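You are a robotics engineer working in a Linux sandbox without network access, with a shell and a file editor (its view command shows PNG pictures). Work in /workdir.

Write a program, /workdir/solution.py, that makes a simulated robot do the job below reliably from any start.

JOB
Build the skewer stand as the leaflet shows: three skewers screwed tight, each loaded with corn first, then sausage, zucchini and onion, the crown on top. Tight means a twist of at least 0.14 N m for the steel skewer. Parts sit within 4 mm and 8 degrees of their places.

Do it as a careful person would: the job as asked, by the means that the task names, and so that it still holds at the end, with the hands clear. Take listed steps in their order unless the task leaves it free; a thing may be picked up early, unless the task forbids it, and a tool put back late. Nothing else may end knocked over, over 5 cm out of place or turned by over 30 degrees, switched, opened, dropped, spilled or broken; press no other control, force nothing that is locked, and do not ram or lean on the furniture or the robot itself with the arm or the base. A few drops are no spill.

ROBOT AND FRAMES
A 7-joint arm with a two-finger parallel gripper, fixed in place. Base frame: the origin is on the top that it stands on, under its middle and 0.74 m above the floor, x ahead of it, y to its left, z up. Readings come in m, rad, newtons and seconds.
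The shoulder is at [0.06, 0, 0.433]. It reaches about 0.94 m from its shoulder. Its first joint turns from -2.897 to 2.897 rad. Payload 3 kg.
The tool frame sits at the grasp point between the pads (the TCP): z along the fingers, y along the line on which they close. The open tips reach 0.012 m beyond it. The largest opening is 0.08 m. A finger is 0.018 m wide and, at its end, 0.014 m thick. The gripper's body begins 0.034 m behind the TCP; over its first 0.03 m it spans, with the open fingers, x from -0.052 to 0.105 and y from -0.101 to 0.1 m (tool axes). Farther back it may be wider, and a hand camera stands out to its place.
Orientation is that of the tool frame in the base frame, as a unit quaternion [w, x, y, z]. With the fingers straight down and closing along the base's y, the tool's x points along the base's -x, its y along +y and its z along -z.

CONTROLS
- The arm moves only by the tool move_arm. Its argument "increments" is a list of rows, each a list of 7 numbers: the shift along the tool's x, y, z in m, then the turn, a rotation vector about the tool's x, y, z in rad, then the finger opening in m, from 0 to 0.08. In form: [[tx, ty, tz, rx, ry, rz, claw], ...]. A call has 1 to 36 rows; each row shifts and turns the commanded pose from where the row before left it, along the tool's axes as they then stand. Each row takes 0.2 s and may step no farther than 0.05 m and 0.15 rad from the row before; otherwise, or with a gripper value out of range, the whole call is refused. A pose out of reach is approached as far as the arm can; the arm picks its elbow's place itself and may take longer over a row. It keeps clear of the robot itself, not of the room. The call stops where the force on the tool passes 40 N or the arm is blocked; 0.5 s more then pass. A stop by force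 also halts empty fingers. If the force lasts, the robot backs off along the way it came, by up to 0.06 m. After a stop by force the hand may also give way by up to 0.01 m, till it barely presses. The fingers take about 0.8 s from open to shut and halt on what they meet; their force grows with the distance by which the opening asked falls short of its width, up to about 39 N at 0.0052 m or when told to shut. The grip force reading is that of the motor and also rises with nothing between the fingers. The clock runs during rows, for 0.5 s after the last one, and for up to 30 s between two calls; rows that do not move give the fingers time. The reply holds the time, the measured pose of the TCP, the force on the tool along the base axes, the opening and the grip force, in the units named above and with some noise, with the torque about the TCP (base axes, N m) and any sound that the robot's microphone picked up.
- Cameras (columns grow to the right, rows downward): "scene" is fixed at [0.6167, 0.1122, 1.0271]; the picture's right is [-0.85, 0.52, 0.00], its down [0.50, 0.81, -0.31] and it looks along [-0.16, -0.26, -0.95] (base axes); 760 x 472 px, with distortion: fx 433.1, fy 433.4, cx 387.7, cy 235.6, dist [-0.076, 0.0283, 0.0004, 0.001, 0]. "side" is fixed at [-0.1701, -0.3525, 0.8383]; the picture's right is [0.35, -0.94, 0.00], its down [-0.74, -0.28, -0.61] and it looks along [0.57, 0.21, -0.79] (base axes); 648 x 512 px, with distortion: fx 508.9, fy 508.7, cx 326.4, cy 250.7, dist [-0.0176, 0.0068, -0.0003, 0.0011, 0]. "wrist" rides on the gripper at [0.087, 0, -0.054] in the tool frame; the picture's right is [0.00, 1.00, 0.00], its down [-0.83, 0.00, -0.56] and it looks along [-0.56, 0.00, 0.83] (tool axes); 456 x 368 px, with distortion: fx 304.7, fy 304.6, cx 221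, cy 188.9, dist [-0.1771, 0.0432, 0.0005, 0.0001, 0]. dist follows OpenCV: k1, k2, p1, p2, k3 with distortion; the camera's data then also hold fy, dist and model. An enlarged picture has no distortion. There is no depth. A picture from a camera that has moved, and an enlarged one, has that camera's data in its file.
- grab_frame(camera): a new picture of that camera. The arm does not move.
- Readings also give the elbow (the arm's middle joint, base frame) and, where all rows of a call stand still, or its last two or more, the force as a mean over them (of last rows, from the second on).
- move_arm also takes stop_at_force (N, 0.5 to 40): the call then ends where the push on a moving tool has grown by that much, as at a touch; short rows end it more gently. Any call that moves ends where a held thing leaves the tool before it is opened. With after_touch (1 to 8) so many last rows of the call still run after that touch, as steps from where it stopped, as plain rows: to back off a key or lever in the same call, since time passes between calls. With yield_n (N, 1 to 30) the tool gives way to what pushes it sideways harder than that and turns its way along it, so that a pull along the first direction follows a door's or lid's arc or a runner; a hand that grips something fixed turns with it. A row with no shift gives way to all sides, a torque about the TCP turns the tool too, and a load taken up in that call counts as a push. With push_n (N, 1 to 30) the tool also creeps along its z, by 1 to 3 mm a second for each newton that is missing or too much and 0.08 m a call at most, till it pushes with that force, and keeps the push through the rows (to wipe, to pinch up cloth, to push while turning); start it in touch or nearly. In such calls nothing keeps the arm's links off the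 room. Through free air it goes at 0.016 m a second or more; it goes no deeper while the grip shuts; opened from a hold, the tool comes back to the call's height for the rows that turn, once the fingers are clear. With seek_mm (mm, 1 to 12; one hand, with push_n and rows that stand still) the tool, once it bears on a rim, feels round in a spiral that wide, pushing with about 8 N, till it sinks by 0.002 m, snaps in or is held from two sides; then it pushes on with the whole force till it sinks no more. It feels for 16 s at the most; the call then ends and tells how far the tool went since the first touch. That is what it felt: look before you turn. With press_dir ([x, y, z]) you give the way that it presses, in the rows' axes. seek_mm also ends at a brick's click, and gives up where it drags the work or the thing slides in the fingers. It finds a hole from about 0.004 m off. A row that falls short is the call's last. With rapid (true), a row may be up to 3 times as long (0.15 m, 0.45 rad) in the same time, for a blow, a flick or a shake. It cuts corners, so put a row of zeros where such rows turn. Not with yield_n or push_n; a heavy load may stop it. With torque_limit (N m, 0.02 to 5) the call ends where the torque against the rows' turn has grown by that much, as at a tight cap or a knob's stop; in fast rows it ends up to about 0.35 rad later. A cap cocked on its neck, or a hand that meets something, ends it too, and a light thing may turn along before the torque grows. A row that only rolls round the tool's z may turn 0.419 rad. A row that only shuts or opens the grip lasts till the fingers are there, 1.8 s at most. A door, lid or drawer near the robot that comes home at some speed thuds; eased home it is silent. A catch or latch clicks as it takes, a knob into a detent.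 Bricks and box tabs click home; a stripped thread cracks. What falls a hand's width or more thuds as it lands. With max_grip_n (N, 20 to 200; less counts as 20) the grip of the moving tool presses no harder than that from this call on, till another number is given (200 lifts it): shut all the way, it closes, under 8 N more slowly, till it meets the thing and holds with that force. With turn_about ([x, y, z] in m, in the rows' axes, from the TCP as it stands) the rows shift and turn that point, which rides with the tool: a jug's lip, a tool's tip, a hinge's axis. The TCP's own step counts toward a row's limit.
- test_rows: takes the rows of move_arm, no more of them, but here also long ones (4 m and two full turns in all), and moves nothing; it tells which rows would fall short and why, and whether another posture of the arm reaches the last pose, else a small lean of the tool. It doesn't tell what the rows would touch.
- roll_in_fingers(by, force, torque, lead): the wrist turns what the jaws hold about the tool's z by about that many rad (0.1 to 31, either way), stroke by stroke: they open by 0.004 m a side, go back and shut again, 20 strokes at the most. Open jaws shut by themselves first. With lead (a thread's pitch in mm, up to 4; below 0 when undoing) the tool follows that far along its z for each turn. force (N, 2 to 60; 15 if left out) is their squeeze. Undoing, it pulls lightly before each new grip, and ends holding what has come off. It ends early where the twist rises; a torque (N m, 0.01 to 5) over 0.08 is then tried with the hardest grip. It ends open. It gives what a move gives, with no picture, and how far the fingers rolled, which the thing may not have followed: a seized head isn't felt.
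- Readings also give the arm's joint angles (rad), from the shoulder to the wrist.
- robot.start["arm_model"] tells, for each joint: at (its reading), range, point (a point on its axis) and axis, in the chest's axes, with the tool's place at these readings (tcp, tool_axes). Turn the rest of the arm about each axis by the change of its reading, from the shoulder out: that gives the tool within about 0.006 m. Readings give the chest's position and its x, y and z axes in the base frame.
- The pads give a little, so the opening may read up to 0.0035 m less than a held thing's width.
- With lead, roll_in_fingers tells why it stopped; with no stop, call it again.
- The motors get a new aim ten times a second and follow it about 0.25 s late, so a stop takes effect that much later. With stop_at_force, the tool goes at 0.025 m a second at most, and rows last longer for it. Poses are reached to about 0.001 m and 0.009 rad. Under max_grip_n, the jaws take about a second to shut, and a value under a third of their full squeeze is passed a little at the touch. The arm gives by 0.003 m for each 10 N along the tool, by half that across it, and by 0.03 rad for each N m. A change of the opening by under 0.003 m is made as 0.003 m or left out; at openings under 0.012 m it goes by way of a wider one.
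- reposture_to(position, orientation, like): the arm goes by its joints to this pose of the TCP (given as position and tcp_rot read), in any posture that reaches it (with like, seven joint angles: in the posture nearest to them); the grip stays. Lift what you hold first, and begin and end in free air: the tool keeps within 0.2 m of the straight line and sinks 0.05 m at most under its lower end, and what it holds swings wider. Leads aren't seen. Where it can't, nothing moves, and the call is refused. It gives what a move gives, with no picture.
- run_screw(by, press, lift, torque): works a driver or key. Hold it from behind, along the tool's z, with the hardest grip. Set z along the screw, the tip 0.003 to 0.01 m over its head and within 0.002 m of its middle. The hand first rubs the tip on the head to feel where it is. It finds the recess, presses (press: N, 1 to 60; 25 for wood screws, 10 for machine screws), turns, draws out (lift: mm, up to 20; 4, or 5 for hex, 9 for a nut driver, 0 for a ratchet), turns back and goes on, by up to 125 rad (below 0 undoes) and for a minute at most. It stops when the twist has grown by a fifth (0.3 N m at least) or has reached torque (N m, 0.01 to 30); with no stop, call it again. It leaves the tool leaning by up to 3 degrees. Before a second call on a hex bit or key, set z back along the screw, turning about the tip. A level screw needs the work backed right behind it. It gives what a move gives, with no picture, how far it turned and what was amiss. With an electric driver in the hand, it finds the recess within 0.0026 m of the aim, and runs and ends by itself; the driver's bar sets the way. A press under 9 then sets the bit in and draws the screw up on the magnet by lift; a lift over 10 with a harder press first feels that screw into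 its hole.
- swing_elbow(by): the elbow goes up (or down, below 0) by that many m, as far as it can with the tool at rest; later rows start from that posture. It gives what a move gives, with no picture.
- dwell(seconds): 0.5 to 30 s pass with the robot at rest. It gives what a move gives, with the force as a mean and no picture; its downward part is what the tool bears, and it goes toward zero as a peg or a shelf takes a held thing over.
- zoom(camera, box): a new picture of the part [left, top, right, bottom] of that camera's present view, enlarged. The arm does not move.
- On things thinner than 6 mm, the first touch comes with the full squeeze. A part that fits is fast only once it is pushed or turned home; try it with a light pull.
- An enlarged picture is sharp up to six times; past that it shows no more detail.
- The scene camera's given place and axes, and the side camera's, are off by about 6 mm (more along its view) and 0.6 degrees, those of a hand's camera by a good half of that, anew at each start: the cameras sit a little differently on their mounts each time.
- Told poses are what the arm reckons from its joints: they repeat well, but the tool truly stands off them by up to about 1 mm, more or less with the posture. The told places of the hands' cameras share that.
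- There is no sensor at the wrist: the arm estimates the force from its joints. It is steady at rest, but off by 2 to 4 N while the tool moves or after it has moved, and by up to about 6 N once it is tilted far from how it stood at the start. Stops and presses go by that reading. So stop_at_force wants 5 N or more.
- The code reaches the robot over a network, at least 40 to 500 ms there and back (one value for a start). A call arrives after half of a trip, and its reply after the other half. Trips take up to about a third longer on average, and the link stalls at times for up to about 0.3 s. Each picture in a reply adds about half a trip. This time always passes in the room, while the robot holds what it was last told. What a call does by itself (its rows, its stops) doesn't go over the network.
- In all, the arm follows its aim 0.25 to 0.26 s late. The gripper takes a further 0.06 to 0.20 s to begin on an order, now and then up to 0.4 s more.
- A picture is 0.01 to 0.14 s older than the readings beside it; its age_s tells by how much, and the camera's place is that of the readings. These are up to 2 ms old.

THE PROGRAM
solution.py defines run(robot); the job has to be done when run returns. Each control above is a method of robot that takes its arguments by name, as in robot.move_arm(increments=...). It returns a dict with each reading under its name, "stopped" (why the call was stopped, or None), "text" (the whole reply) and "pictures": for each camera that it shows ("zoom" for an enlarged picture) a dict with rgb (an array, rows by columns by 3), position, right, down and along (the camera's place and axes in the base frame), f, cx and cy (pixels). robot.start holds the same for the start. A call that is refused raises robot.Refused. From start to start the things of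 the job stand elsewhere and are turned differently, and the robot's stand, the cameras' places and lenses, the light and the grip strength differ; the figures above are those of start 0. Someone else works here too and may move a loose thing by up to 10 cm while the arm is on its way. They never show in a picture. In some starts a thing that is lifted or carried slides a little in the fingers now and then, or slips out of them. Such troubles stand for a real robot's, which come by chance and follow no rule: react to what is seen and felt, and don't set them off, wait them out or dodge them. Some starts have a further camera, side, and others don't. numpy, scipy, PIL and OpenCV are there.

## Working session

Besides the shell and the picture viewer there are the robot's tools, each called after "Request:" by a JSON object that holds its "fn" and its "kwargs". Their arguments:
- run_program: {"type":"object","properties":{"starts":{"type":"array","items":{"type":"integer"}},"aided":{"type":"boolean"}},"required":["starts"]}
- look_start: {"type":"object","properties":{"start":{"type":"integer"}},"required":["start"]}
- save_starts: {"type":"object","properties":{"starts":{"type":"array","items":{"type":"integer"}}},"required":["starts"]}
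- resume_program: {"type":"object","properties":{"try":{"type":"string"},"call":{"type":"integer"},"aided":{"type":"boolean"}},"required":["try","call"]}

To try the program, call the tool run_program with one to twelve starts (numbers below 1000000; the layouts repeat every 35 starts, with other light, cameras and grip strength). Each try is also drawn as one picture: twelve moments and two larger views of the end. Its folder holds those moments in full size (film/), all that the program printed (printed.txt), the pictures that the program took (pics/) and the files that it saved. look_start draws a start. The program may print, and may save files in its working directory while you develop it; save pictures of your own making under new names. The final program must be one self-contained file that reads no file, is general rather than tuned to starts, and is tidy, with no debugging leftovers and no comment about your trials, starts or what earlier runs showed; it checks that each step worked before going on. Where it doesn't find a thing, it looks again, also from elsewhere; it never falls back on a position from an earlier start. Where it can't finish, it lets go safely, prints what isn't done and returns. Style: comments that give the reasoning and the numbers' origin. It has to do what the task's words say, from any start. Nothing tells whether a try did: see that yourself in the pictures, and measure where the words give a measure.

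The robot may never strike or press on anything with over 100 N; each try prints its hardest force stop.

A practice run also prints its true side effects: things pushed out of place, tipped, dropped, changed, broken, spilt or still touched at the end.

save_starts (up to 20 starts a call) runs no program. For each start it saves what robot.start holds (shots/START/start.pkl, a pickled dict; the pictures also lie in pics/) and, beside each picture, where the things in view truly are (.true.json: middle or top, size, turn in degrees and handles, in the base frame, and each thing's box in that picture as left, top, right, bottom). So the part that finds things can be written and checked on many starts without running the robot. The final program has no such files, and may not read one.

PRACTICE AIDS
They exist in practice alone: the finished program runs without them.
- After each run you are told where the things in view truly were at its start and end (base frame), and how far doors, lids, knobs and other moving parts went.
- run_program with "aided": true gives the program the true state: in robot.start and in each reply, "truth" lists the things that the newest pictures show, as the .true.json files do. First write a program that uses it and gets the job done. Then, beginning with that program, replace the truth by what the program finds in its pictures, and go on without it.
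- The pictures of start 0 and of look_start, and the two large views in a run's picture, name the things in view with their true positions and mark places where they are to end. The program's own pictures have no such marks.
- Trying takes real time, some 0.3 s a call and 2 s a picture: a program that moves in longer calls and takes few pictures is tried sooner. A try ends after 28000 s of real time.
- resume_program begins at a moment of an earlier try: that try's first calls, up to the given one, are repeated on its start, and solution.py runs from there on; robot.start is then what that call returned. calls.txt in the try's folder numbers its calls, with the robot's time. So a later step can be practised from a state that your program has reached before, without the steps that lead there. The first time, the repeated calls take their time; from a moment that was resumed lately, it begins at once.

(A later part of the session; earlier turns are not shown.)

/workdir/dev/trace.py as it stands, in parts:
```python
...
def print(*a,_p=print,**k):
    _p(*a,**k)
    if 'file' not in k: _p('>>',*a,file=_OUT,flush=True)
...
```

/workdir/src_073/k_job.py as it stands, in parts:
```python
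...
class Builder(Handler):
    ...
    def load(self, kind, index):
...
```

View /workdir/runs/073_start153/film.png

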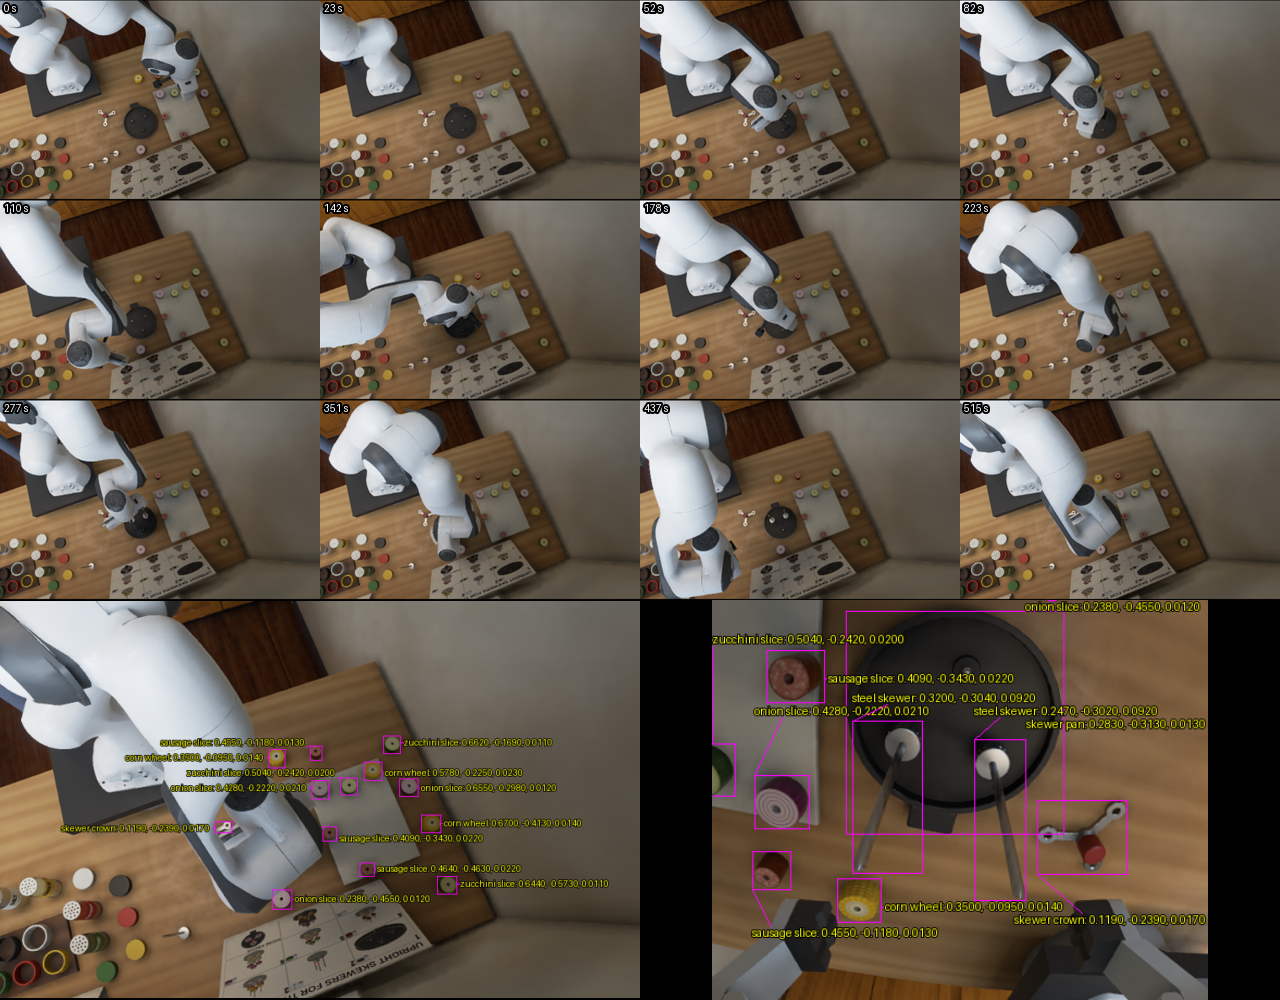

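```bash
cd /workdir; wc -l src/*.py; python3 - <<'E'
import pickle
s,calls=pickle.load(open('runs/073_start153/full.pkl','rb'))
print(len(calls))
for i,(n,a,r) in enumerate(calls):
    if 212<=i<=240:
        t=r if isinstance(r,str) else r.get('text','')
        print(i,n,str(a)[:150],'\n    ',t[:420].replace('\n',' | '))
E
```

```text
    90 src/a_base.py
   105 src/b_view.py
    86 src/c_room.py
   133 src/d_fit.py
   192 src/e_spot.py
    55 src/e_tshapes.py
   236 src/f_world.py
   143 src/g_arm.py
   402 src/h_plan.py
   295 src/i_scout.py
   231 src/j_hand.py
   182 src/k_job.py
  2150 total
304
212 move_arm {'increments': [[-0.0, 0.0, -0.0, -0.0, 0.0, 0.0, 0.08], [-0.0382, -0.0113, -0.0064, 0.0089, -0.0355, -0.0467, 0.08], [-0.0387, -0.0094, -0.0051, 0.00 
     time: 436.8 | position: [0.0417, -0.4126, 0.2386] | tcp_rot: [-0.112, -0.152, 0.981, -0.035] | wrist_force: [0.1, -1.0, 2.2] | wrist_torque: [0.09, -0.01, -0.06] | opening: 0.08 | grip_force: 0.1 | joint angles: [-0.742, 0.478, -0.888, 2.168, -2.854, -0.571, 1.045] | elbow: [0.158, -0.177, 0.6899] | out of reach, approached as far as the arm can: row 3 (row 3: joint 5, 6 at its end (1 is at the shoulder); short by 0.03 m and 0.052 rad
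213 swing_elbow {'by': 0.1} 
     time: 437.8 | position: [0.0413, -0.4126, 0.2386] | tcp_rot: [-0.111, -0.152, 0.982, -0.035] | wrist_force: [-0.3, -0.9, 2.1] | wrist_torque: [0.08, -0.05, -0.06] | opening: 0.08 | grip_force: 0.2 | joint angles: [-0.744, 0.478, -0.888, 2.168, -2.852, -0.571, 1.044] | elbow: [0.158, -0.177, 0.6899] | out of reach, approached as far as the arm can: row 1 | chest position: [-0.0, 0.0001, 0.4331] | chest axes: [[1.0, 0.0, 0.0], [0.0, 1.0, 0.
214 move_arm {'increments': [[-0.0428, 0.0018, -0.0052, 0.0004, -0.039, -0.0538, 0.08], [-0.043, -0.0004, -0.0036, 0.0004, -0.0391, -0.0539, 0.08], [-0.043, -0.002 
     time: 439.6 | position: [0.2224, -0.3462, 0.2146] | tcp_rot: [-0.029, -0.273, 0.961, -0.014] | wrist_force: [0.1, -0.2, 1.3] | wrist_torque: [0.09, 0.1, -0.04] | opening: 0.08 | grip_force: 0.0 | joint angles: [-0.625, 0.408, -0.562, 2.217, -2.857, -0.574, 1.203] | elbow: [0.188, -0.1459, 0.6948] | out of reach, approached as far as the arm can: row 5 (row 5: joint 5, 6 at its end (1 is at the shoulder); short by 0.022 m and 0.035 rad
215 grab_frame {'camera': 'wrist'} 
     taken
216 move_arm {'increments': [[-0.0316, -0.0066, 0.0004, -0.0043, -0.0319, -0.039, 0.08], [-0.0313, -0.0079, 0.0013, -0.0043, -0.032, -0.039, 0.08]]} 
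     time: 441.1 | position: [0.2618, -0.3303, 0.2095] | tcp_rot: [-0.006, -0.296, 0.955, -0.011] | wrist_force: [-1.0, -0.8, -0.2] | wrist_torque: [0.16, 0.01, -0.03] | opening: 0.08 | grip_force: 0.0 | joint angles: [-0.649, 0.408, -0.445, 2.199, -2.852, -0.569, 1.237] | elbow: [0.1929, -0.146, 0.6931] | out of reach, approached as far as the arm can: row 2 (row 2: joint 5, 6 at its end (1 is at the shoulder); short by 0.022 m and 0.035 
217 move_arm {'increments': [[0.0, 0.0, 0.0, -0.0, 0.0, -0.0, 0.08], [-0.0019, -0.0007, -0.0001, 0.0005, -0.0036, -0.1209, 0.08], [-0.0017, -0.0009, -0.0, 0.0003,  
     time: 443.7 | position: [0.2758, -0.3251, 0.2083] | tcp_rot: [-0.003, -0.685, 0.728, -0.01] | wrist_force: [-0.2, 0.4, 1.5] | wrist_torque: [-0.09, 0.02, -0.01] | opening: 0.08 | grip_force: 0.1 | joint angles: [-0.689, 0.407, -0.367, 2.187, -2.878, -0.567, 0.382] | elbow: [0.1919, -0.147, 0.693] | out of reach, approached as far as the arm can: row 9 (row 9: joint 5, 6 at its end (1 is at the shoulder); short by 0.003 m and 0.07 rad)
218 move_arm {'increments': [[-0.0004, -0.0024, -0.0005, -0.0022, -0.0067, -0.1405, 0.08], [-0.0, -0.0024, -0.0006, -0.0021, -0.0066, -0.1406, 0.08], [0.0002, -0.0 
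     time: 445.6 | position: [0.2803, -0.3238, 0.2072] | tcp_rot: [0.001, 0.808, -0.588, 0.01] | wrist_force: [0.3, -0.4, 0.0] | mean force: [-0.01, -0.42, 0.06] | wrist_torque: [0.01, 0.13, -0.03] | opening: 0.08 | grip_force: 0.0 | joint angles: [-0.7, 0.41, -0.347, 2.182, -2.876, -0.567, 0.016] | elbow: [0.1931, -0.1479, 0.6919] | joints allow a turn about the tool's z of: [1.92, -3.491] | chest position: [-0.0, 0.0001, 0.4331] | chest axes: 
219 grab_frame {'camera': 'wrist'} 
     taken
220 move_arm {'increments': [[0.0014, -0.0025, -0.0028, -0.0097, -0.0176, -0.0482, 0.08]]} 
     time: 446.9 | position: [0.2803, -0.3238, 0.2073] | tcp_rot: [0.001, 0.808, -0.588, 0.01] | wrist_force: [0.0, -0.4, 0.0] | wrist_torque: [0.01, 0.13, -0.02] | opening: 0.08 | grip_force: 0.1 | joint angles: [-0.7, 0.41, -0.347, 2.183, -2.876, -0.567, 0.016] | elbow: [0.1931, -0.1479, 0.6919] | out of reach, approached as far as the arm can: row 1 (row 1: joint 5, 6 at its end (1 is at the shoulder); short by 0.005 m and 0.052 rad) | jo
221 test_rows {'increments': [[0.0, 0.0, 0.0, 0.0, -0.0, -0.0, 0.08], [0.0166, 0.0349, -0.0004, -0.003, -0.0012, 0.1045, 0.08], [0.017, 0.0355, -0.0004, -0.0027, -0 
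     would fall short: row 3, 5, 7, 9 (row 3: joint 5, 6 at its end (1 is at the shoulder); short by 0.03 m and 0.087 rad; another posture of the arm reaches the last pose)
222 test_rows {'increments': [[0.0, 0.0, 0.0, 0.0, -0.0, -0.0, 0.08], [0.0166, 0.0349, -0.0004, -0.003, -0.0012, 0.1045, 0.08], [0.017, 0.0355, -0.0004, -0.0027, -0 
     would fall short: row 3, 5, 7, 9 (row 3: joint 5, 6 at its end (1 is at the shoulder); short by 0.03 m and 0.087 rad; another posture of the arm reaches the last pose)
223 test_rows {'increments': [[0.0, 0.0, 0.0, 0.0, -0.0, -0.0, 0.08], [0.0166, 0.0349, -0.0004, -0.003, -0.0012, 0.1045, 0.08], [0.017, 0.0355, -0.0004, -0.0027, -0 
     would fall short: row 3, 5, 7, 9 (row 3: joint 5, 6 at its end (1 is at the shoulder); short by 0.03 m and 0.087 rad; another posture of the arm reaches the last pose)
224 test_rows {'increments': [[0.0, 0.0, 0.0, 0.0, -0.0, -0.0, 0.08], [0.018, 0.0303, -0.0003, -0.0027, -0.001, 0.0929, 0.08], [0.0185, 0.031, -0.0003, -0.0024, -0. 
     would fall short: row 3, 5, 7, 8, 9, 10 (row 3: joint 5, 6 at its end (1 is at the shoulder); short by 0.037 m and 0.087 rad; another posture of the arm reaches the last pose)
225 grab_frame {'camera': 'wrist'} 
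     taken
226 move_arm {'increments': [[0.0, 0.0, 0.0, 0.0, -0.0, -0.0, 0.08], [0.0014, -0.0028, -0.0026, -0.0097, -0.0176, -0.049, 0.08], [0.0, -0.0, -0.0, -0.0, -0.0, -0.0 
     time: 450.0 | position: [0.2817, -0.3234, 0.2075] | tcp_rot: [0.002, 0.814, -0.581, 0.006] | wrist_force: [0.1, -1.1, 0.8] | wrist_torque: [0.09, 0.19, -0.05] | opening: 0.08 | grip_force: 0.0 | joint angles: [-0.681, 0.417, -0.36, 2.175, -2.876, -0.576, 0.007] | elbow: [0.1958, -0.1479, 0.691] | out of reach, approached as far as the arm can: row 2 (row 2: joint 5, 6 at its end (1 is at the shoulder); short by 0.004 m and 0.035 rad) | 
227 move_arm {'increments': [[0.0014, -0.0013, -0.0025, -0.0035, -0.0121, -0.0307, 0.08], [0.0, 0.0, 0.0, 0.0, 0.0, 0.0, 0.08], [0.0, 0.0, 0.0, 0.0, 0.0, 0.0, 0.08 
     time: 451.4 | position: [0.2816, -0.3232, 0.2072] | tcp_rot: [0.002, 0.818, -0.575, 0.006] | wrist_force: [-0.5, -0.6, 0.6] | mean force: [-0.4, -0.8, 0.73] | wrist_torque: [-0.01, 0.15, -0.02] | opening: 0.08 | grip_force: 0.0 | joint angles: [-0.682, 0.417, -0.358, 2.175, -2.876, -0.576, -0.009] | elbow: [0.1958, -0.1479, 0.691] | joints allow a turn about the tool's z of: [2.094, -3.491] | chest position: [-0.0, 0.0001, 0.4331] | chest a
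228 grab_frame {'camera': 'wrist'} 
     taken
229 move_arm {'increments': [[0.0016, -0.0013, -0.0028, -0.0035, -0.0121, -0.0163, 0.08]]} 
     time: 452.6 | position: [0.2822, -0.322, 0.2071] | tcp_rot: [0.001, 0.821, -0.571, 0.01] | wrist_force: [-0.4, -0.9, 0.7] | wrist_torque: [0.03, 0.12, 0.01] | opening: 0.08 | grip_force: 0.0 | joint angles: [-0.689, 0.41, -0.351, 2.185, -2.873, -0.565, -0.023] | elbow: [0.1938, -0.1471, 0.6921] | out of reach, approached as far as the arm can: row 1 (row 1: joint 5, 6 at its end (1 is at the shoulder); short by 0.003 m and 0.017 rad) | 
230 move_arm {'increments': [[0.0, 0.0, 0.0, 0.0, 0.0, -0.0, 0.08], [0.0003, -0.0, -0.0003, -0.0031, -0.0006, 0.1294, 0.08], [0.0002, -0.0001, -0.0003, -0.0029, -0 
     time: 455.0 | position: [0.2816, -0.323, 0.2074] | tcp_rot: [-0.004, -0.542, 0.84, -0.009] | wrist_force: [0.0, -0.8, 0.6] | wrist_torque: [0.17, 0.13, -0.03] | opening: 0.08 | grip_force: 0.0 | joint angles: [-0.637, 0.421, -0.407, 2.182, -2.854, -0.574, 0.74] | elbow: [0.2, -0.144, 0.6911] | out of reach, approached as far as the arm can: row 8 (row 8: joint 5, 6 at its end (1 is at the shoulder); short by 0.003 m and 0.122 rad) | joi
231 move_arm {'increments': [[0.0001, -0.0005, -0.0006, -0.0037, -0.0033, 0.1284, 0.08], [0.0, -0.0006, -0.0007, -0.0037, -0.0034, 0.1284, 0.08], [0.0, -0.0006, -0 
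     time: 456.4 | position: [0.2825, -0.3225, 0.2072] | tcp_rot: [-0.003, -0.401, 0.916, -0.01] | wrist_force: [-1.3, 0.5, 0.3] | wrist_torque: [-0.05, 0.01, 0.02] | opening: 0.08 | grip_force: 0.1 | joint angles: [-0.637, 0.419, -0.403, 2.182, -2.857, -0.571, 1.07] | elbow: [0.2, -0.144, 0.6911] | out of reach, approached as far as the arm can: row 3 (row 3: joint 5, 6 at its end (1 is at the shoulder); short by 0.003 m and 0.07 rad) | joi
232 grab_frame {'camera': 'wrist'} 
     taken
233 move_arm {'increments': [[0.0004, -0.0009, -0.0014, -0.0086, -0.006, 0.0964, 0.08], [0.0002, -0.001, -0.0014, -0.0086, -0.0059, 0.0964, 0.08]]} 
     time: 457.9 | position: [0.2819, -0.3224, 0.207] | tcp_rot: [0.001, -0.357, 0.934, -0.009] | wrist_force: [-0.4, 0.7, 0.1] | wrist_torque: [0.06, 0.04, -0.12] | opening: 0.08 | grip_force: 0.0 | joint angles: [-0.625, 0.422, -0.428, 2.185, -2.826, -0.574, 1.127] | elbow: [0.1999, -0.1431, 0.691] | out of reach, approached as far as the arm can: row 2 (row 2: joint 5, 6 at its end (1 is at the shoulder); short by 0.004 m and 0.105 rad)
234 test_rows {'increments': [[-0.0, -0.0, -0.0, -0.0, 0.0, 0.0, 0.08], [0.0389, -0.0012, -0.0002, -0.0022, -0.0007, -0.0069, 0.08], [0.0395, 0.0031, -0.0002, -0.00 
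     would fall short: row 3, 5, 8 (row 3: joint 5, 6 at its end (1 is at the shoulder); short by 0.03 m and 0.017 rad; another posture of the arm reaches the last pose)
235 test_rows {'increments': [[-0.0, -0.0, -0.0, -0.0, 0.0, 0.0, 0.08], [0.0389, -0.0012, -0.0002, -0.0022, -0.0007, -0.0069, 0.08], [0.0395, 0.0031, -0.0002, -0.00 
     would fall short: row 3, 5, 8 (row 3: joint 5, 6 at its end (1 is at the shoulder); short by 0.03 m and 0.017 rad; another posture of the arm reaches the last pose)
236 test_rows {'increments': [[-0.0, -0.0, -0.0, -0.0, 0.0, 0.0, 0.08], [0.0389, -0.0012, -0.0002, -0.0022, -0.0007, -0.0069, 0.08], [0.0395, 0.0031, -0.0002, -0.00 
     would fall short: row 3, 5, 8 (row 3: joint 5, 6 at its end (1 is at the shoulder); short by 0.03 m and 0.017 rad; another posture of the arm reaches the last pose)
237 test_rows {'increments': [[-0.0, -0.0, -0.0, -0.0, 0.0, 0.0, 0.08], [0.0352, -0.0044, -0.0001, -0.0019, -0.0006, -0.0061, 0.08], [0.0363, -0.0009, -0.0002, -0.0 
     would fall short: row 3, 5, 7, 9 (row 3: joint 5, 6 at its end (1 is at the shoulder); short by 0.037 m and 0.017 rad; another posture of the arm reaches the last pose)
238 grab_frame {'camera': 'wrist'} 
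     taken
239 move_arm {'increments': [[-0.0, -0.0, -0.0, -0.0, 0.0, 0.0, 0.08], [0.0003, -0.0026, -0.003, -0.0177, -0.0037, 0.098, 0.08], [-0.0, 0.0, 0.0, -0.0, 0.0, 0.0, 0 
     time: 461.1 | position: [0.2821, -0.3224, 0.207] | tcp_rot: [0.001, -0.334, 0.943, -0.009] | wrist_force: [-0.1, 0.3, 0.4] | wrist_torque: [0.09, 0.12, -0.09] | opening: 0.08 | grip_force: 0.1 | joint angles: [-0.653, 0.417, -0.391, 2.183, -2.852, -0.571, 1.204] | elbow: [0.1979, -0.145, 0.6911] | out of reach, approached as far as the arm can: row 2 (row 2: joint 5, 6 at its end (1 is at the shoulder); short by 0.004 m and 0.052 rad)
240 move_arm {'increments': [[0.0003, -0.0024, -0.003, -0.0177, -0.0037, 0.0487, 0.08], [0.0, 0.0, 0.0, 0.0, 0.0, 0.0, 0.08], [0.0, 0.0, 0.0, 0.0, 0.0, 0.0, 0.08]] 
     time: 462.1 | position: [0.282, -0.3224, 0.2069] | tcp_rot: [0.001, -0.326, 0.945, -0.009] | wrist_force: [0.6, 0.5, 0.3] | wrist_torque: [0.09, 0.21, -0.06] | opening: 0.08 | grip_force: 0.1 | joint angles: [-0.648, 0.417, -0.398, 2.183, -2.848, -0.571, 1.218] | elbow: [0.1979, -0.145, 0.6911] | out of reach, approached as far as the arm can: row 1 (row 1: joint 5, 6 at its end (1 is at the shoulder); short by 0.004 m and 0.035 rad) | 
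```

```bash
cd /workdir; cat src/g_arm.py
```

```text
# ---------------------------------------------------------------------------- the arm

FINGERS_DOWN = pose(turn=np.diag([-1.0, 1.0, -1.0]))
TOUCH = 6.0  # N; the force reading wanders by up to 4 N in motion


def bearing(point):
    return heading(point - SHOULDER)


def hand_pose(position, twist, pitch=0.0):
    """Fingers down; with a pitch above 0 the hand leans away from its camera."""
    position = np.asarray(position, float)
    return pose(position, (bearing(position) + twist) * UP) @ FINGERS_DOWN @ pose(turn=(0, pitch, 0))


def polar(tool):
    """A tool pose as bearing, radius, height, twist and lean (two numbers)."""
    position, turn = tool[:3, 3], (tool @ FINGERS_DOWN)[:3, :3]
    _, _, z, w = Rotation.from_matrix(turn).as_quat()
    yaw = 2 * np.arctan2(z, w)
    lean = rotation_vector(pose(turn=-yaw * UP)[:3, :3] @ turn)
    twist = wrap(yaw - bearing(position) - TWIST_MIDDLE) + TWIST_MIDDLE
    return np.array([bearing(position), apart(position, SHOULDER), position[2], twist, *lean[:2]])


def from_polar(numbers):
    angle, radius, height, twist, *lean = numbers
    position = SHOULDER * [1, 1, 0] + radius * level(angle) + height * UP
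    return pose(position, (angle + twist) * UP) @ pose(turn=(*lean, 0)) @ FINGERS_DOWN


def arc(start, end):
    """Poses from one to another, round the shoulder and within the last joint's range."""
    a, b = polar(start), polar(end)
    change = b - a
    length = np.linalg.norm([change[0] * max(a[1], b[1]), change[1], change[2]])
    angle = abs(change[0] + change[3]) + np.linalg.norm(change[4:])
    count = int(np.ceil(max(length / 0.045, angle / 0.135, 1e-9)))
    return [from_polar(a + change * k / count) for k in range(1, count + 1)]


def straight(start, end):
    shift, turn = end[:3, 3] - start[:3, 3], rotation_vector(end @ inverse(start))
    count = int(np.ceil(max(np.linalg.norm(shift) / 0.049, np.linalg.norm(turn) / 0.148, 1e-9)))
    return [pose(start[:3, 3] + shift * k / count, pose(turn=turn * k / count)[:3, :3] @ start[:3, :3])
            for k in range(1, count + 1)]


class Arm:
    """Moves are worked out from the measured pose, so that errors do not add up."""

    def __init__(self, robot):
        self.robot, self.reading = robot, robot.start
        self.opening = min(robot.start["opening"], 0.08)

    @property
    def tool(self):
        w, x, y, z = self.reading["tcp_rot"]
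        return pose(self.reading["position"], Rotation.from_quat([x, y, z, w]).as_matrix())

    def rows(self, poses, start=None, openings=None):
        """The robot rounds each row to four decimals, so each row makes up for those before it."""
        reached, rows = self.tool if start is None else start, []
        for goal, opening in zip(poses, openings or repeat(self.opening)):
            step = inverse(reached) @ goal
            row = np.r_[step[:3, 3], rotation_vector(step), opening].round(4)
            reached = reached @ pose(row[:3], row[3:6])
            rows.append(row.tolist())
        return rows

    def send(self, rows, **options):
        """Run rows; returns whether they ran to their end."""
        for first in range(0, len(rows), 36):
            self.reading = self.robot.move_arm(increments=rows[first:first + 36], **options)
            if self.reading["stopped"]:
                return False
        return True

    def still(self, count):
        return [[0.0] * 6 + [float(self.opening)]] * count

    def follow(self, poses, rest=0, **options):
        """Go through these poses in steps that a row allows, then stand for some rows."""
        steps = [step for a, b in zip([self.tool, *poses], poses) for step in straight(a, b)]
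        return self.send(self.rows(steps) + self.still(rest), **options)

    def steer(self, point, target, steps):
        """Sink by 0.001 at a time, bringing a point of the tool over a target.

        The joints stick and slip by about 0.001 of the tool's way, so corrections at rest
        only hunt to and fro. In steady small steps the arm follows to 0.0002.
        """
        for count in range(steps):
            off = (target - place(self.tool, point)) * [1, 1, 0]
            if count and np.linalg.norm(off) < 0.0003:
                break
            self.follow([shifted(self.tool, (0.7 if count else 1) * off - 0.001 * UP)])

    def sink(self, depth, gently=0.0):
        """Go straight down till something is touched; over the first part in steps of 0.001."""
        stops = [*np.arange(0.001, min(gently, depth), 0.001), depth]
        return self.follow([shifted(self.tool, -stop * UP) for stop in stops], stop_at_force=TOUCH)

    def grip(self, opening, **options):
        self.opening = opening
        self.send(self.still(1), **options)

    def reaches(self, poses):
        """Ask the robot whether it can follow these poses."""
        picks = np.unique(np.linspace(0, len(poses) - 1, 36).astype(int))
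        reply = self.robot.test_rows(increments=self.rows([poses[k] for k in picks]))
        return "every row is in reach" in reply["text"]

    @property
    def winding(self):
        """How far the upper arm's two turning joints have run against each other."""
        return abs(self.reading["joint angles"][2])

    def lift_elbow(self):
        """The arm picks its elbow's place itself, but the plans reckon with an elbow that is up.

        Once the upper arm is wound by nearly a quarter turn, lifting would wind it further.
        """
        out = unit(Posture(self.tool[None]).wrist[0] - SHOULDER)
        left, elbow = unit(np.cross(UP, out)), self.reading["elbow"] - SHOULDER
        if abs(np.arctan2(elbow @ left, elbow @ np.cross(out, left))) > 0.2 and self.winding < 1.4:
            self.reading = self.robot.swing_elbow(by=0.1)

    def swing_to(self, goal):
        """Go by the joints into the posture with the elbow straight above the forearm.

        On long sweeps by rows the elbow drifts aside, towards the post of the robot's stand.
        """
        x, y, z, w = map(float, Rotation.from_matrix(goal[:3, :3]).as_quat())
        angle, radius, _, twist, _, _ = map(float, polar(goal))
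        lean = 3 * (radius - 0.52)  # the upper arm's, by the arm's model
        self.reading = self.robot.reposture_to(
            position=[float(value) for value in goal[:3, 3]], orientation=[w, x, y, z],
            like=[angle, lean, 0.0, 2.3, 0.0, 1.2, -twist])
        self.send(self.still(1))
```

```bash
cd /workdir; cat src/j_hand.py
```

```text
# ---------------------------------------------------------------------------- handling parts

FOOD_GRIP, FULL_GRIP = 20, 200  # N; the gentlest that the robot offers, and no limit
# Where a part catches on a rim, it is tried again this far aside (tool axes), on two rings
# round the aim. The camera is least sure along x, so that comes first.
PECKS = [np.zeros(3), *circle(0.0011, 0, 6)[[0, 3, 1, 4, 2, 5]], *circle(0.0022, 0, 10)[[0, 5, 1, 6, 9, 4, 2, 7, 8, 3]]]


def squared(frame, height):
    """A part's pose in tool axes once the flat pads have closed on it at this height."""
    axis = unit(frame[:3, 2] * [1, 0, 1])
    turn = pose(turn=np.cross(frame[:3, 2], axis)) @ frame
    return pose(place(frame, height * UP) * [1, 0, 1] - height * axis, turn[:3, :3])


class Handler(Scout):
    """Takes parts, watches them in the fingers, and lets them go."""

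    def __init__(self, robot):
        super().__init__(robot)
        self.in_sight = None  # the held part's pose as the camera measured it last

    def first_in_reach(self, plans, what):
        for plan in plans[:4]:
            route = self.layout.route(self.arm.tool, plan.path[-1], self.arm.reading["opening"], self.held)
            if route.gap > LEAST and self.arm.reaches(route.path + list(plan.path[::-1])):
                return plan
        raise Setback(f"there is no way to {what}")

    def in_vain(self, part, plan, why):
        """Note a failed try, so that the next goes for another part or comes from another side."""
        part.misses += 1
        self.layout.bumps.append(plan.path[0])
        return Setback(f"the {part.kind} {why}")

    def come_over(self, goal, opening):
        """Travel to where the empty hand is to go down. There, a wound arm would swing its forearm aside."""
        self.arm.opening = opening
        self.travel(goal)
        if self.arm.winding > 1.2:
            self.unwind()
            self.travel(goal)

    def reach_down(self, plans, what):
        """Put the open fingers round something, by the best of these plans. Returns that one."""
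        plan = self.first_in_reach(plans, f"grip {what}")
        self.come_over(plan.path[-1], plan.opening)
        self.way_out = plan.path
        self.move(plan.path[::-1], stop_at_force=TOUCH + 2)
        return plan

    def close_in(self, part, planner):
        """Bring the open fingers to just before a part, looking on the way. Returns the plan.

        One view cannot tell a slice that is propped up from one that lies flat a little
        farther off, so the earlier views count too when the hand has to come anew.
        """
        views = []
        for _ in range(4):
            plan = self.first_in_reach(planner(), f"reach the {part.kind}")
            planned = part.pose
            self.come_over(plan.path[-1], 0.08)
            views.append(self.look())
            self.notice(views[-1])
            self.watch_pan(views[-1])
            if part not in self.layout.loose or part.belief < SURE:
                raise self.in_vain(part, plan, "is not where it was")
            self.locate(part, views[-3:])
            plan = self.layout.adapted(plan, planned, part)
            if plan is None:
                continue
            planned, self.way_out, self.arm.opening = part.pose, plan.path, plan.opening
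            self.move(plan.path[:1:-1], rest=2)
            views.append(self.look())
            if not self.locate(part, views[-3:]):
                raise self.in_vain(part, plan, "does not look as it should")
            plan = self.layout.adapted(plan, planned, part)
            if plan is not None:
                self.way_out = plan.path
                return plan
            self.withdraw()
        raise Setback(f"the {part.kind} cannot be approached")

    def make_room(self, part):
        """Pull a slice to a better place, if it lies where the hand would hardly get round it."""
        if not part.misses and any(plan.gap > ENOUGH / 2 for plan in self.layout.plan_take(part, self.arm.tool)):
            return
        pull = self.layout.best_pull(part, self.arm.tool)
        if pull is None:
            return
        plan = self.close_in(part, lambda: self.layout.plan_drag(part, pull, self.arm.tool))
        self.move([shifted(plan.path[0], 0.005 * UP)], stop_at_force=TOUCH)
        self.arm.sink(0.009, gently=0.009)
        self.move(self.arm.tool @ plan.work[1:], push_n=TOUCH)
        part.pose, part.seen_from = shifted(part.pose, pull), np.inf
        self.way_out = descents(self.arm.tool[None], 0.1)[0]
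        self.withdraw()

    def take(self, part, puts=None):
        if part.kind in FOODS:
            self.make_room(part)
        plan = self.close_in(part, lambda: self.layout.plan_take(part, self.arm.tool, puts))
        if not self.arm.follow(list(plan.path[1::-1]), stop_at_force=TOUCH):
            raise self.in_vain(part, plan, "lies where the hand meets something")
        self.grasp(Part(part.kind, squared(inverse(self.arm.tool) @ part.pose, GRIPS[part.kind][0])))
        self.in_sight = self.measure_held(self.look(), self.held.pose, 0.002).pose
        if not self.gripping():
            self.let_go()
            raise self.in_vain(part, plan, "is not between the fingers")
        self.layout.loose.remove(part)
        self.withdraw()

    def grasp(self, held):
        self.arm.grip(0.0, max_grip_n=FOOD_GRIP if held.kind in FOODS else FULL_GRIP)
        self.held = held

    def gripping(self):
        """Whether the opening fits the held part; the pads give by up to 0.0035."""
        return -0.004 < self.arm.reading["opening"] - GRIPS[self.held.kind][1] < 0.003

    def measure_held(self, view, guess, reach):
        doubt = np.array([0.5, 0.5, 0.5, 12, 12, 12 * (self.held.kind == "crown")]) * reach
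        if self.held.kind == "skewer":
            doubt[2:5] = 0
        found = fit(SHAPES[self.held.kind], view.tool @ guess, [view], doubt, reach)
        return found._replace(pose=inverse(view.tool) @ found.pose)

    def check_grip(self, view):
        """Compare the held part with how it looked when it was gripped, and follow it if it has slid."""
        if not self.gripping():
            raise Setback(f"the {self.held.kind} has slipped")
        now = likelier(*(self.measure_held(view, self.in_sight, reach) for reach in (0.002, 0.008)))
        outline = circle(0.015, top_of(self.held.kind), 8)
        before, after = (view.pixels(place(view.tool @ frame, outline)) for frame in (self.in_sight, now.pose))
        slide = np.linalg.norm(after - before, axis=1).mean() * np.linalg.norm(place(view.tool, now.pose[:3, 3]) - view.eye) / view.focal[0]
        if now.support < (0.48 if self.held.kind in FOODS else 0.3) or slide > 0.002:  # steel shows few edges
            raise Setback(f"the {self.held.kind} has slid in the fingers")
        if slide > 0.0007:
            self.held.pose = squared(now.pose @ inverse(self.in_sight) @ self.held.pose, GRIPS[self.held.kind][0])
            self.in_sight = now.pose

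    def let_go(self):
        self.arm.grip(min(GRIPS[self.held.kind][1] + RELEASE, 0.08))
        self.held = None

    def set_down(self):
        """Stand the held part on a free, level place, to take it anew. It is in doubt till it is seen there."""
        held, layout, plans = self.held, self.layout, []
        entry = HOVER - inverse(held.pose)[2, 3]
        for where in layout.free_places(held.kind, self.arm.tool[:3, 3])[:60:2]:
            goals = pose(where) @ (YAWS[:16:4] if held.kind == "crown" else YAWS[:1])
            plans += [plan for goal in goals for plan in layout.plan_put(held, goal, entry, self.arm.tool)]
            if any(plan.gap > ENOUGH for plan in plans):
                break
        plan = self.first_in_reach(best_first(plans), f"set the {held.kind} down")
        self.travel(plan.path[-1])
        self.way_out = plan.path
        if self.arm.sink(entry - 0.012):
            self.arm.sink(0.028, gently=0.028)
        layout.loose.append(Part(held.kind, layout.room.flat(self.arm.tool @ held.pose), 0.9 * SURE))
        self.let_go()
        self.withdraw()

    def stand_up(self, fallen):
        """Pick up a part that has fallen over, or into the pan, and stand it on the table."""
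        self.layout.loose = [part for part in self.layout.loose if apart(part.spot, fallen.spot) > 0.03]
        plan = self.reach_down(self.layout.plan_pick_up(fallen, self.arm.tool), f"the fallen {fallen.kind}")
        if fallen.kind == "skewer" and tilt(fallen.pose) > 0.35:
            # The camera tells the rod's height only to 0.005, so the fingertips feel their way down past it.
            depth = apart(place(inverse(fallen.pose), self.arm.tool[:3, 3]), (0, 0)) + 0.004
            if not self.arm.sink(depth, gently=depth):
                self.move([shifted(self.arm.tool, 0.001 * UP)])
        self.grasp(Part(fallen.kind, plan.work))
        if not self.gripping():
            self.mirages.append(fallen.spot)
            raise Setback(f"the fallen {fallen.kind} is not between the fingers")
        self.move([shifted(self.arm.tool, (STUD_TOP - SEATED) * UP)])  # it may have landed on a stud
        self.withdraw()
        self.set_down()

    def find(self, kind, count, first=()):
        """Search till so many loose parts of a kind stand ready; one that is down may take two moves."""
        for _ in range(3):
            self.arm.opening = 0.08
            fallen = self.search_fallen(kind, count, first)
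            if fallen is None:
                return
            self.stand_up(fallen)
            first = ()

    def lower_onto(self, plan, deep_enough):
        """Line the held part up by eye and lower it along a plan, till its underside is deep enough."""
        on_pan = inverse(self.layout.pan) @ plan.path[0] @ self.held.pose
        drop = plan.path[-1, 2, 3] - plan.path[0, 2, 3]
        self.travel(plan.path[-1])
        self.way_out = descents(plan.path[:1], max(drop, HOVER - plan.path[0, 2, 3]))[0]
        for aside in PECKS:
            view = self.look()
            self.check_grip(view)
            self.locate_pan(view)
            goal = self.layout.pan @ on_pan @ inverse(self.held.pose)
            goal = shifted(goal, goal[:3, :3] @ aside * [1, 1, 0])
            self.arm.steer(self.held.pose[:3, 3], place(goal, self.held.pose[:3, 3]), 4)
            self.arm.sink(self.arm.tool[2, 3] - goal[2, 3], gently=2.5 * ABOVE)
            if self.gripping() and (self.arm.tool @ self.held.pose)[2, 3] < deep_enough:
                return
            self.move([shifted(goal, (drop + 0.003) * UP), shifted(goal, drop * UP)], rest=1)
        raise Setback(f"the {self.held.kind} does not go on")

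    def get_free(self):
        """Open the fingers unless they hold a loose part, and get the hand up."""
        if self.held and not self.gripping():
            self.let_go()
        elif not self.held and self.arm.reading["grip_force"] > 5:
            self.arm.grip(min(self.arm.reading["opening"] + RELEASE, 0.08))
        self.withdraw()

    def recover(self):
        """After a setback: get the hand up and empty, and find out where things are now."""
        held, below = self.held, self.arm.tool[:3, 3] * [1, 1, 0]
        self.get_free()
        if held and not self.held:
            self.find(held.kind, self.layout.missing(held.kind), [below])
        elif self.surveyed and not held:
            self.notice(self.look())
        if self.surveyed:
            self.follow_pan()
        if self.held:
            self.set_down()
```

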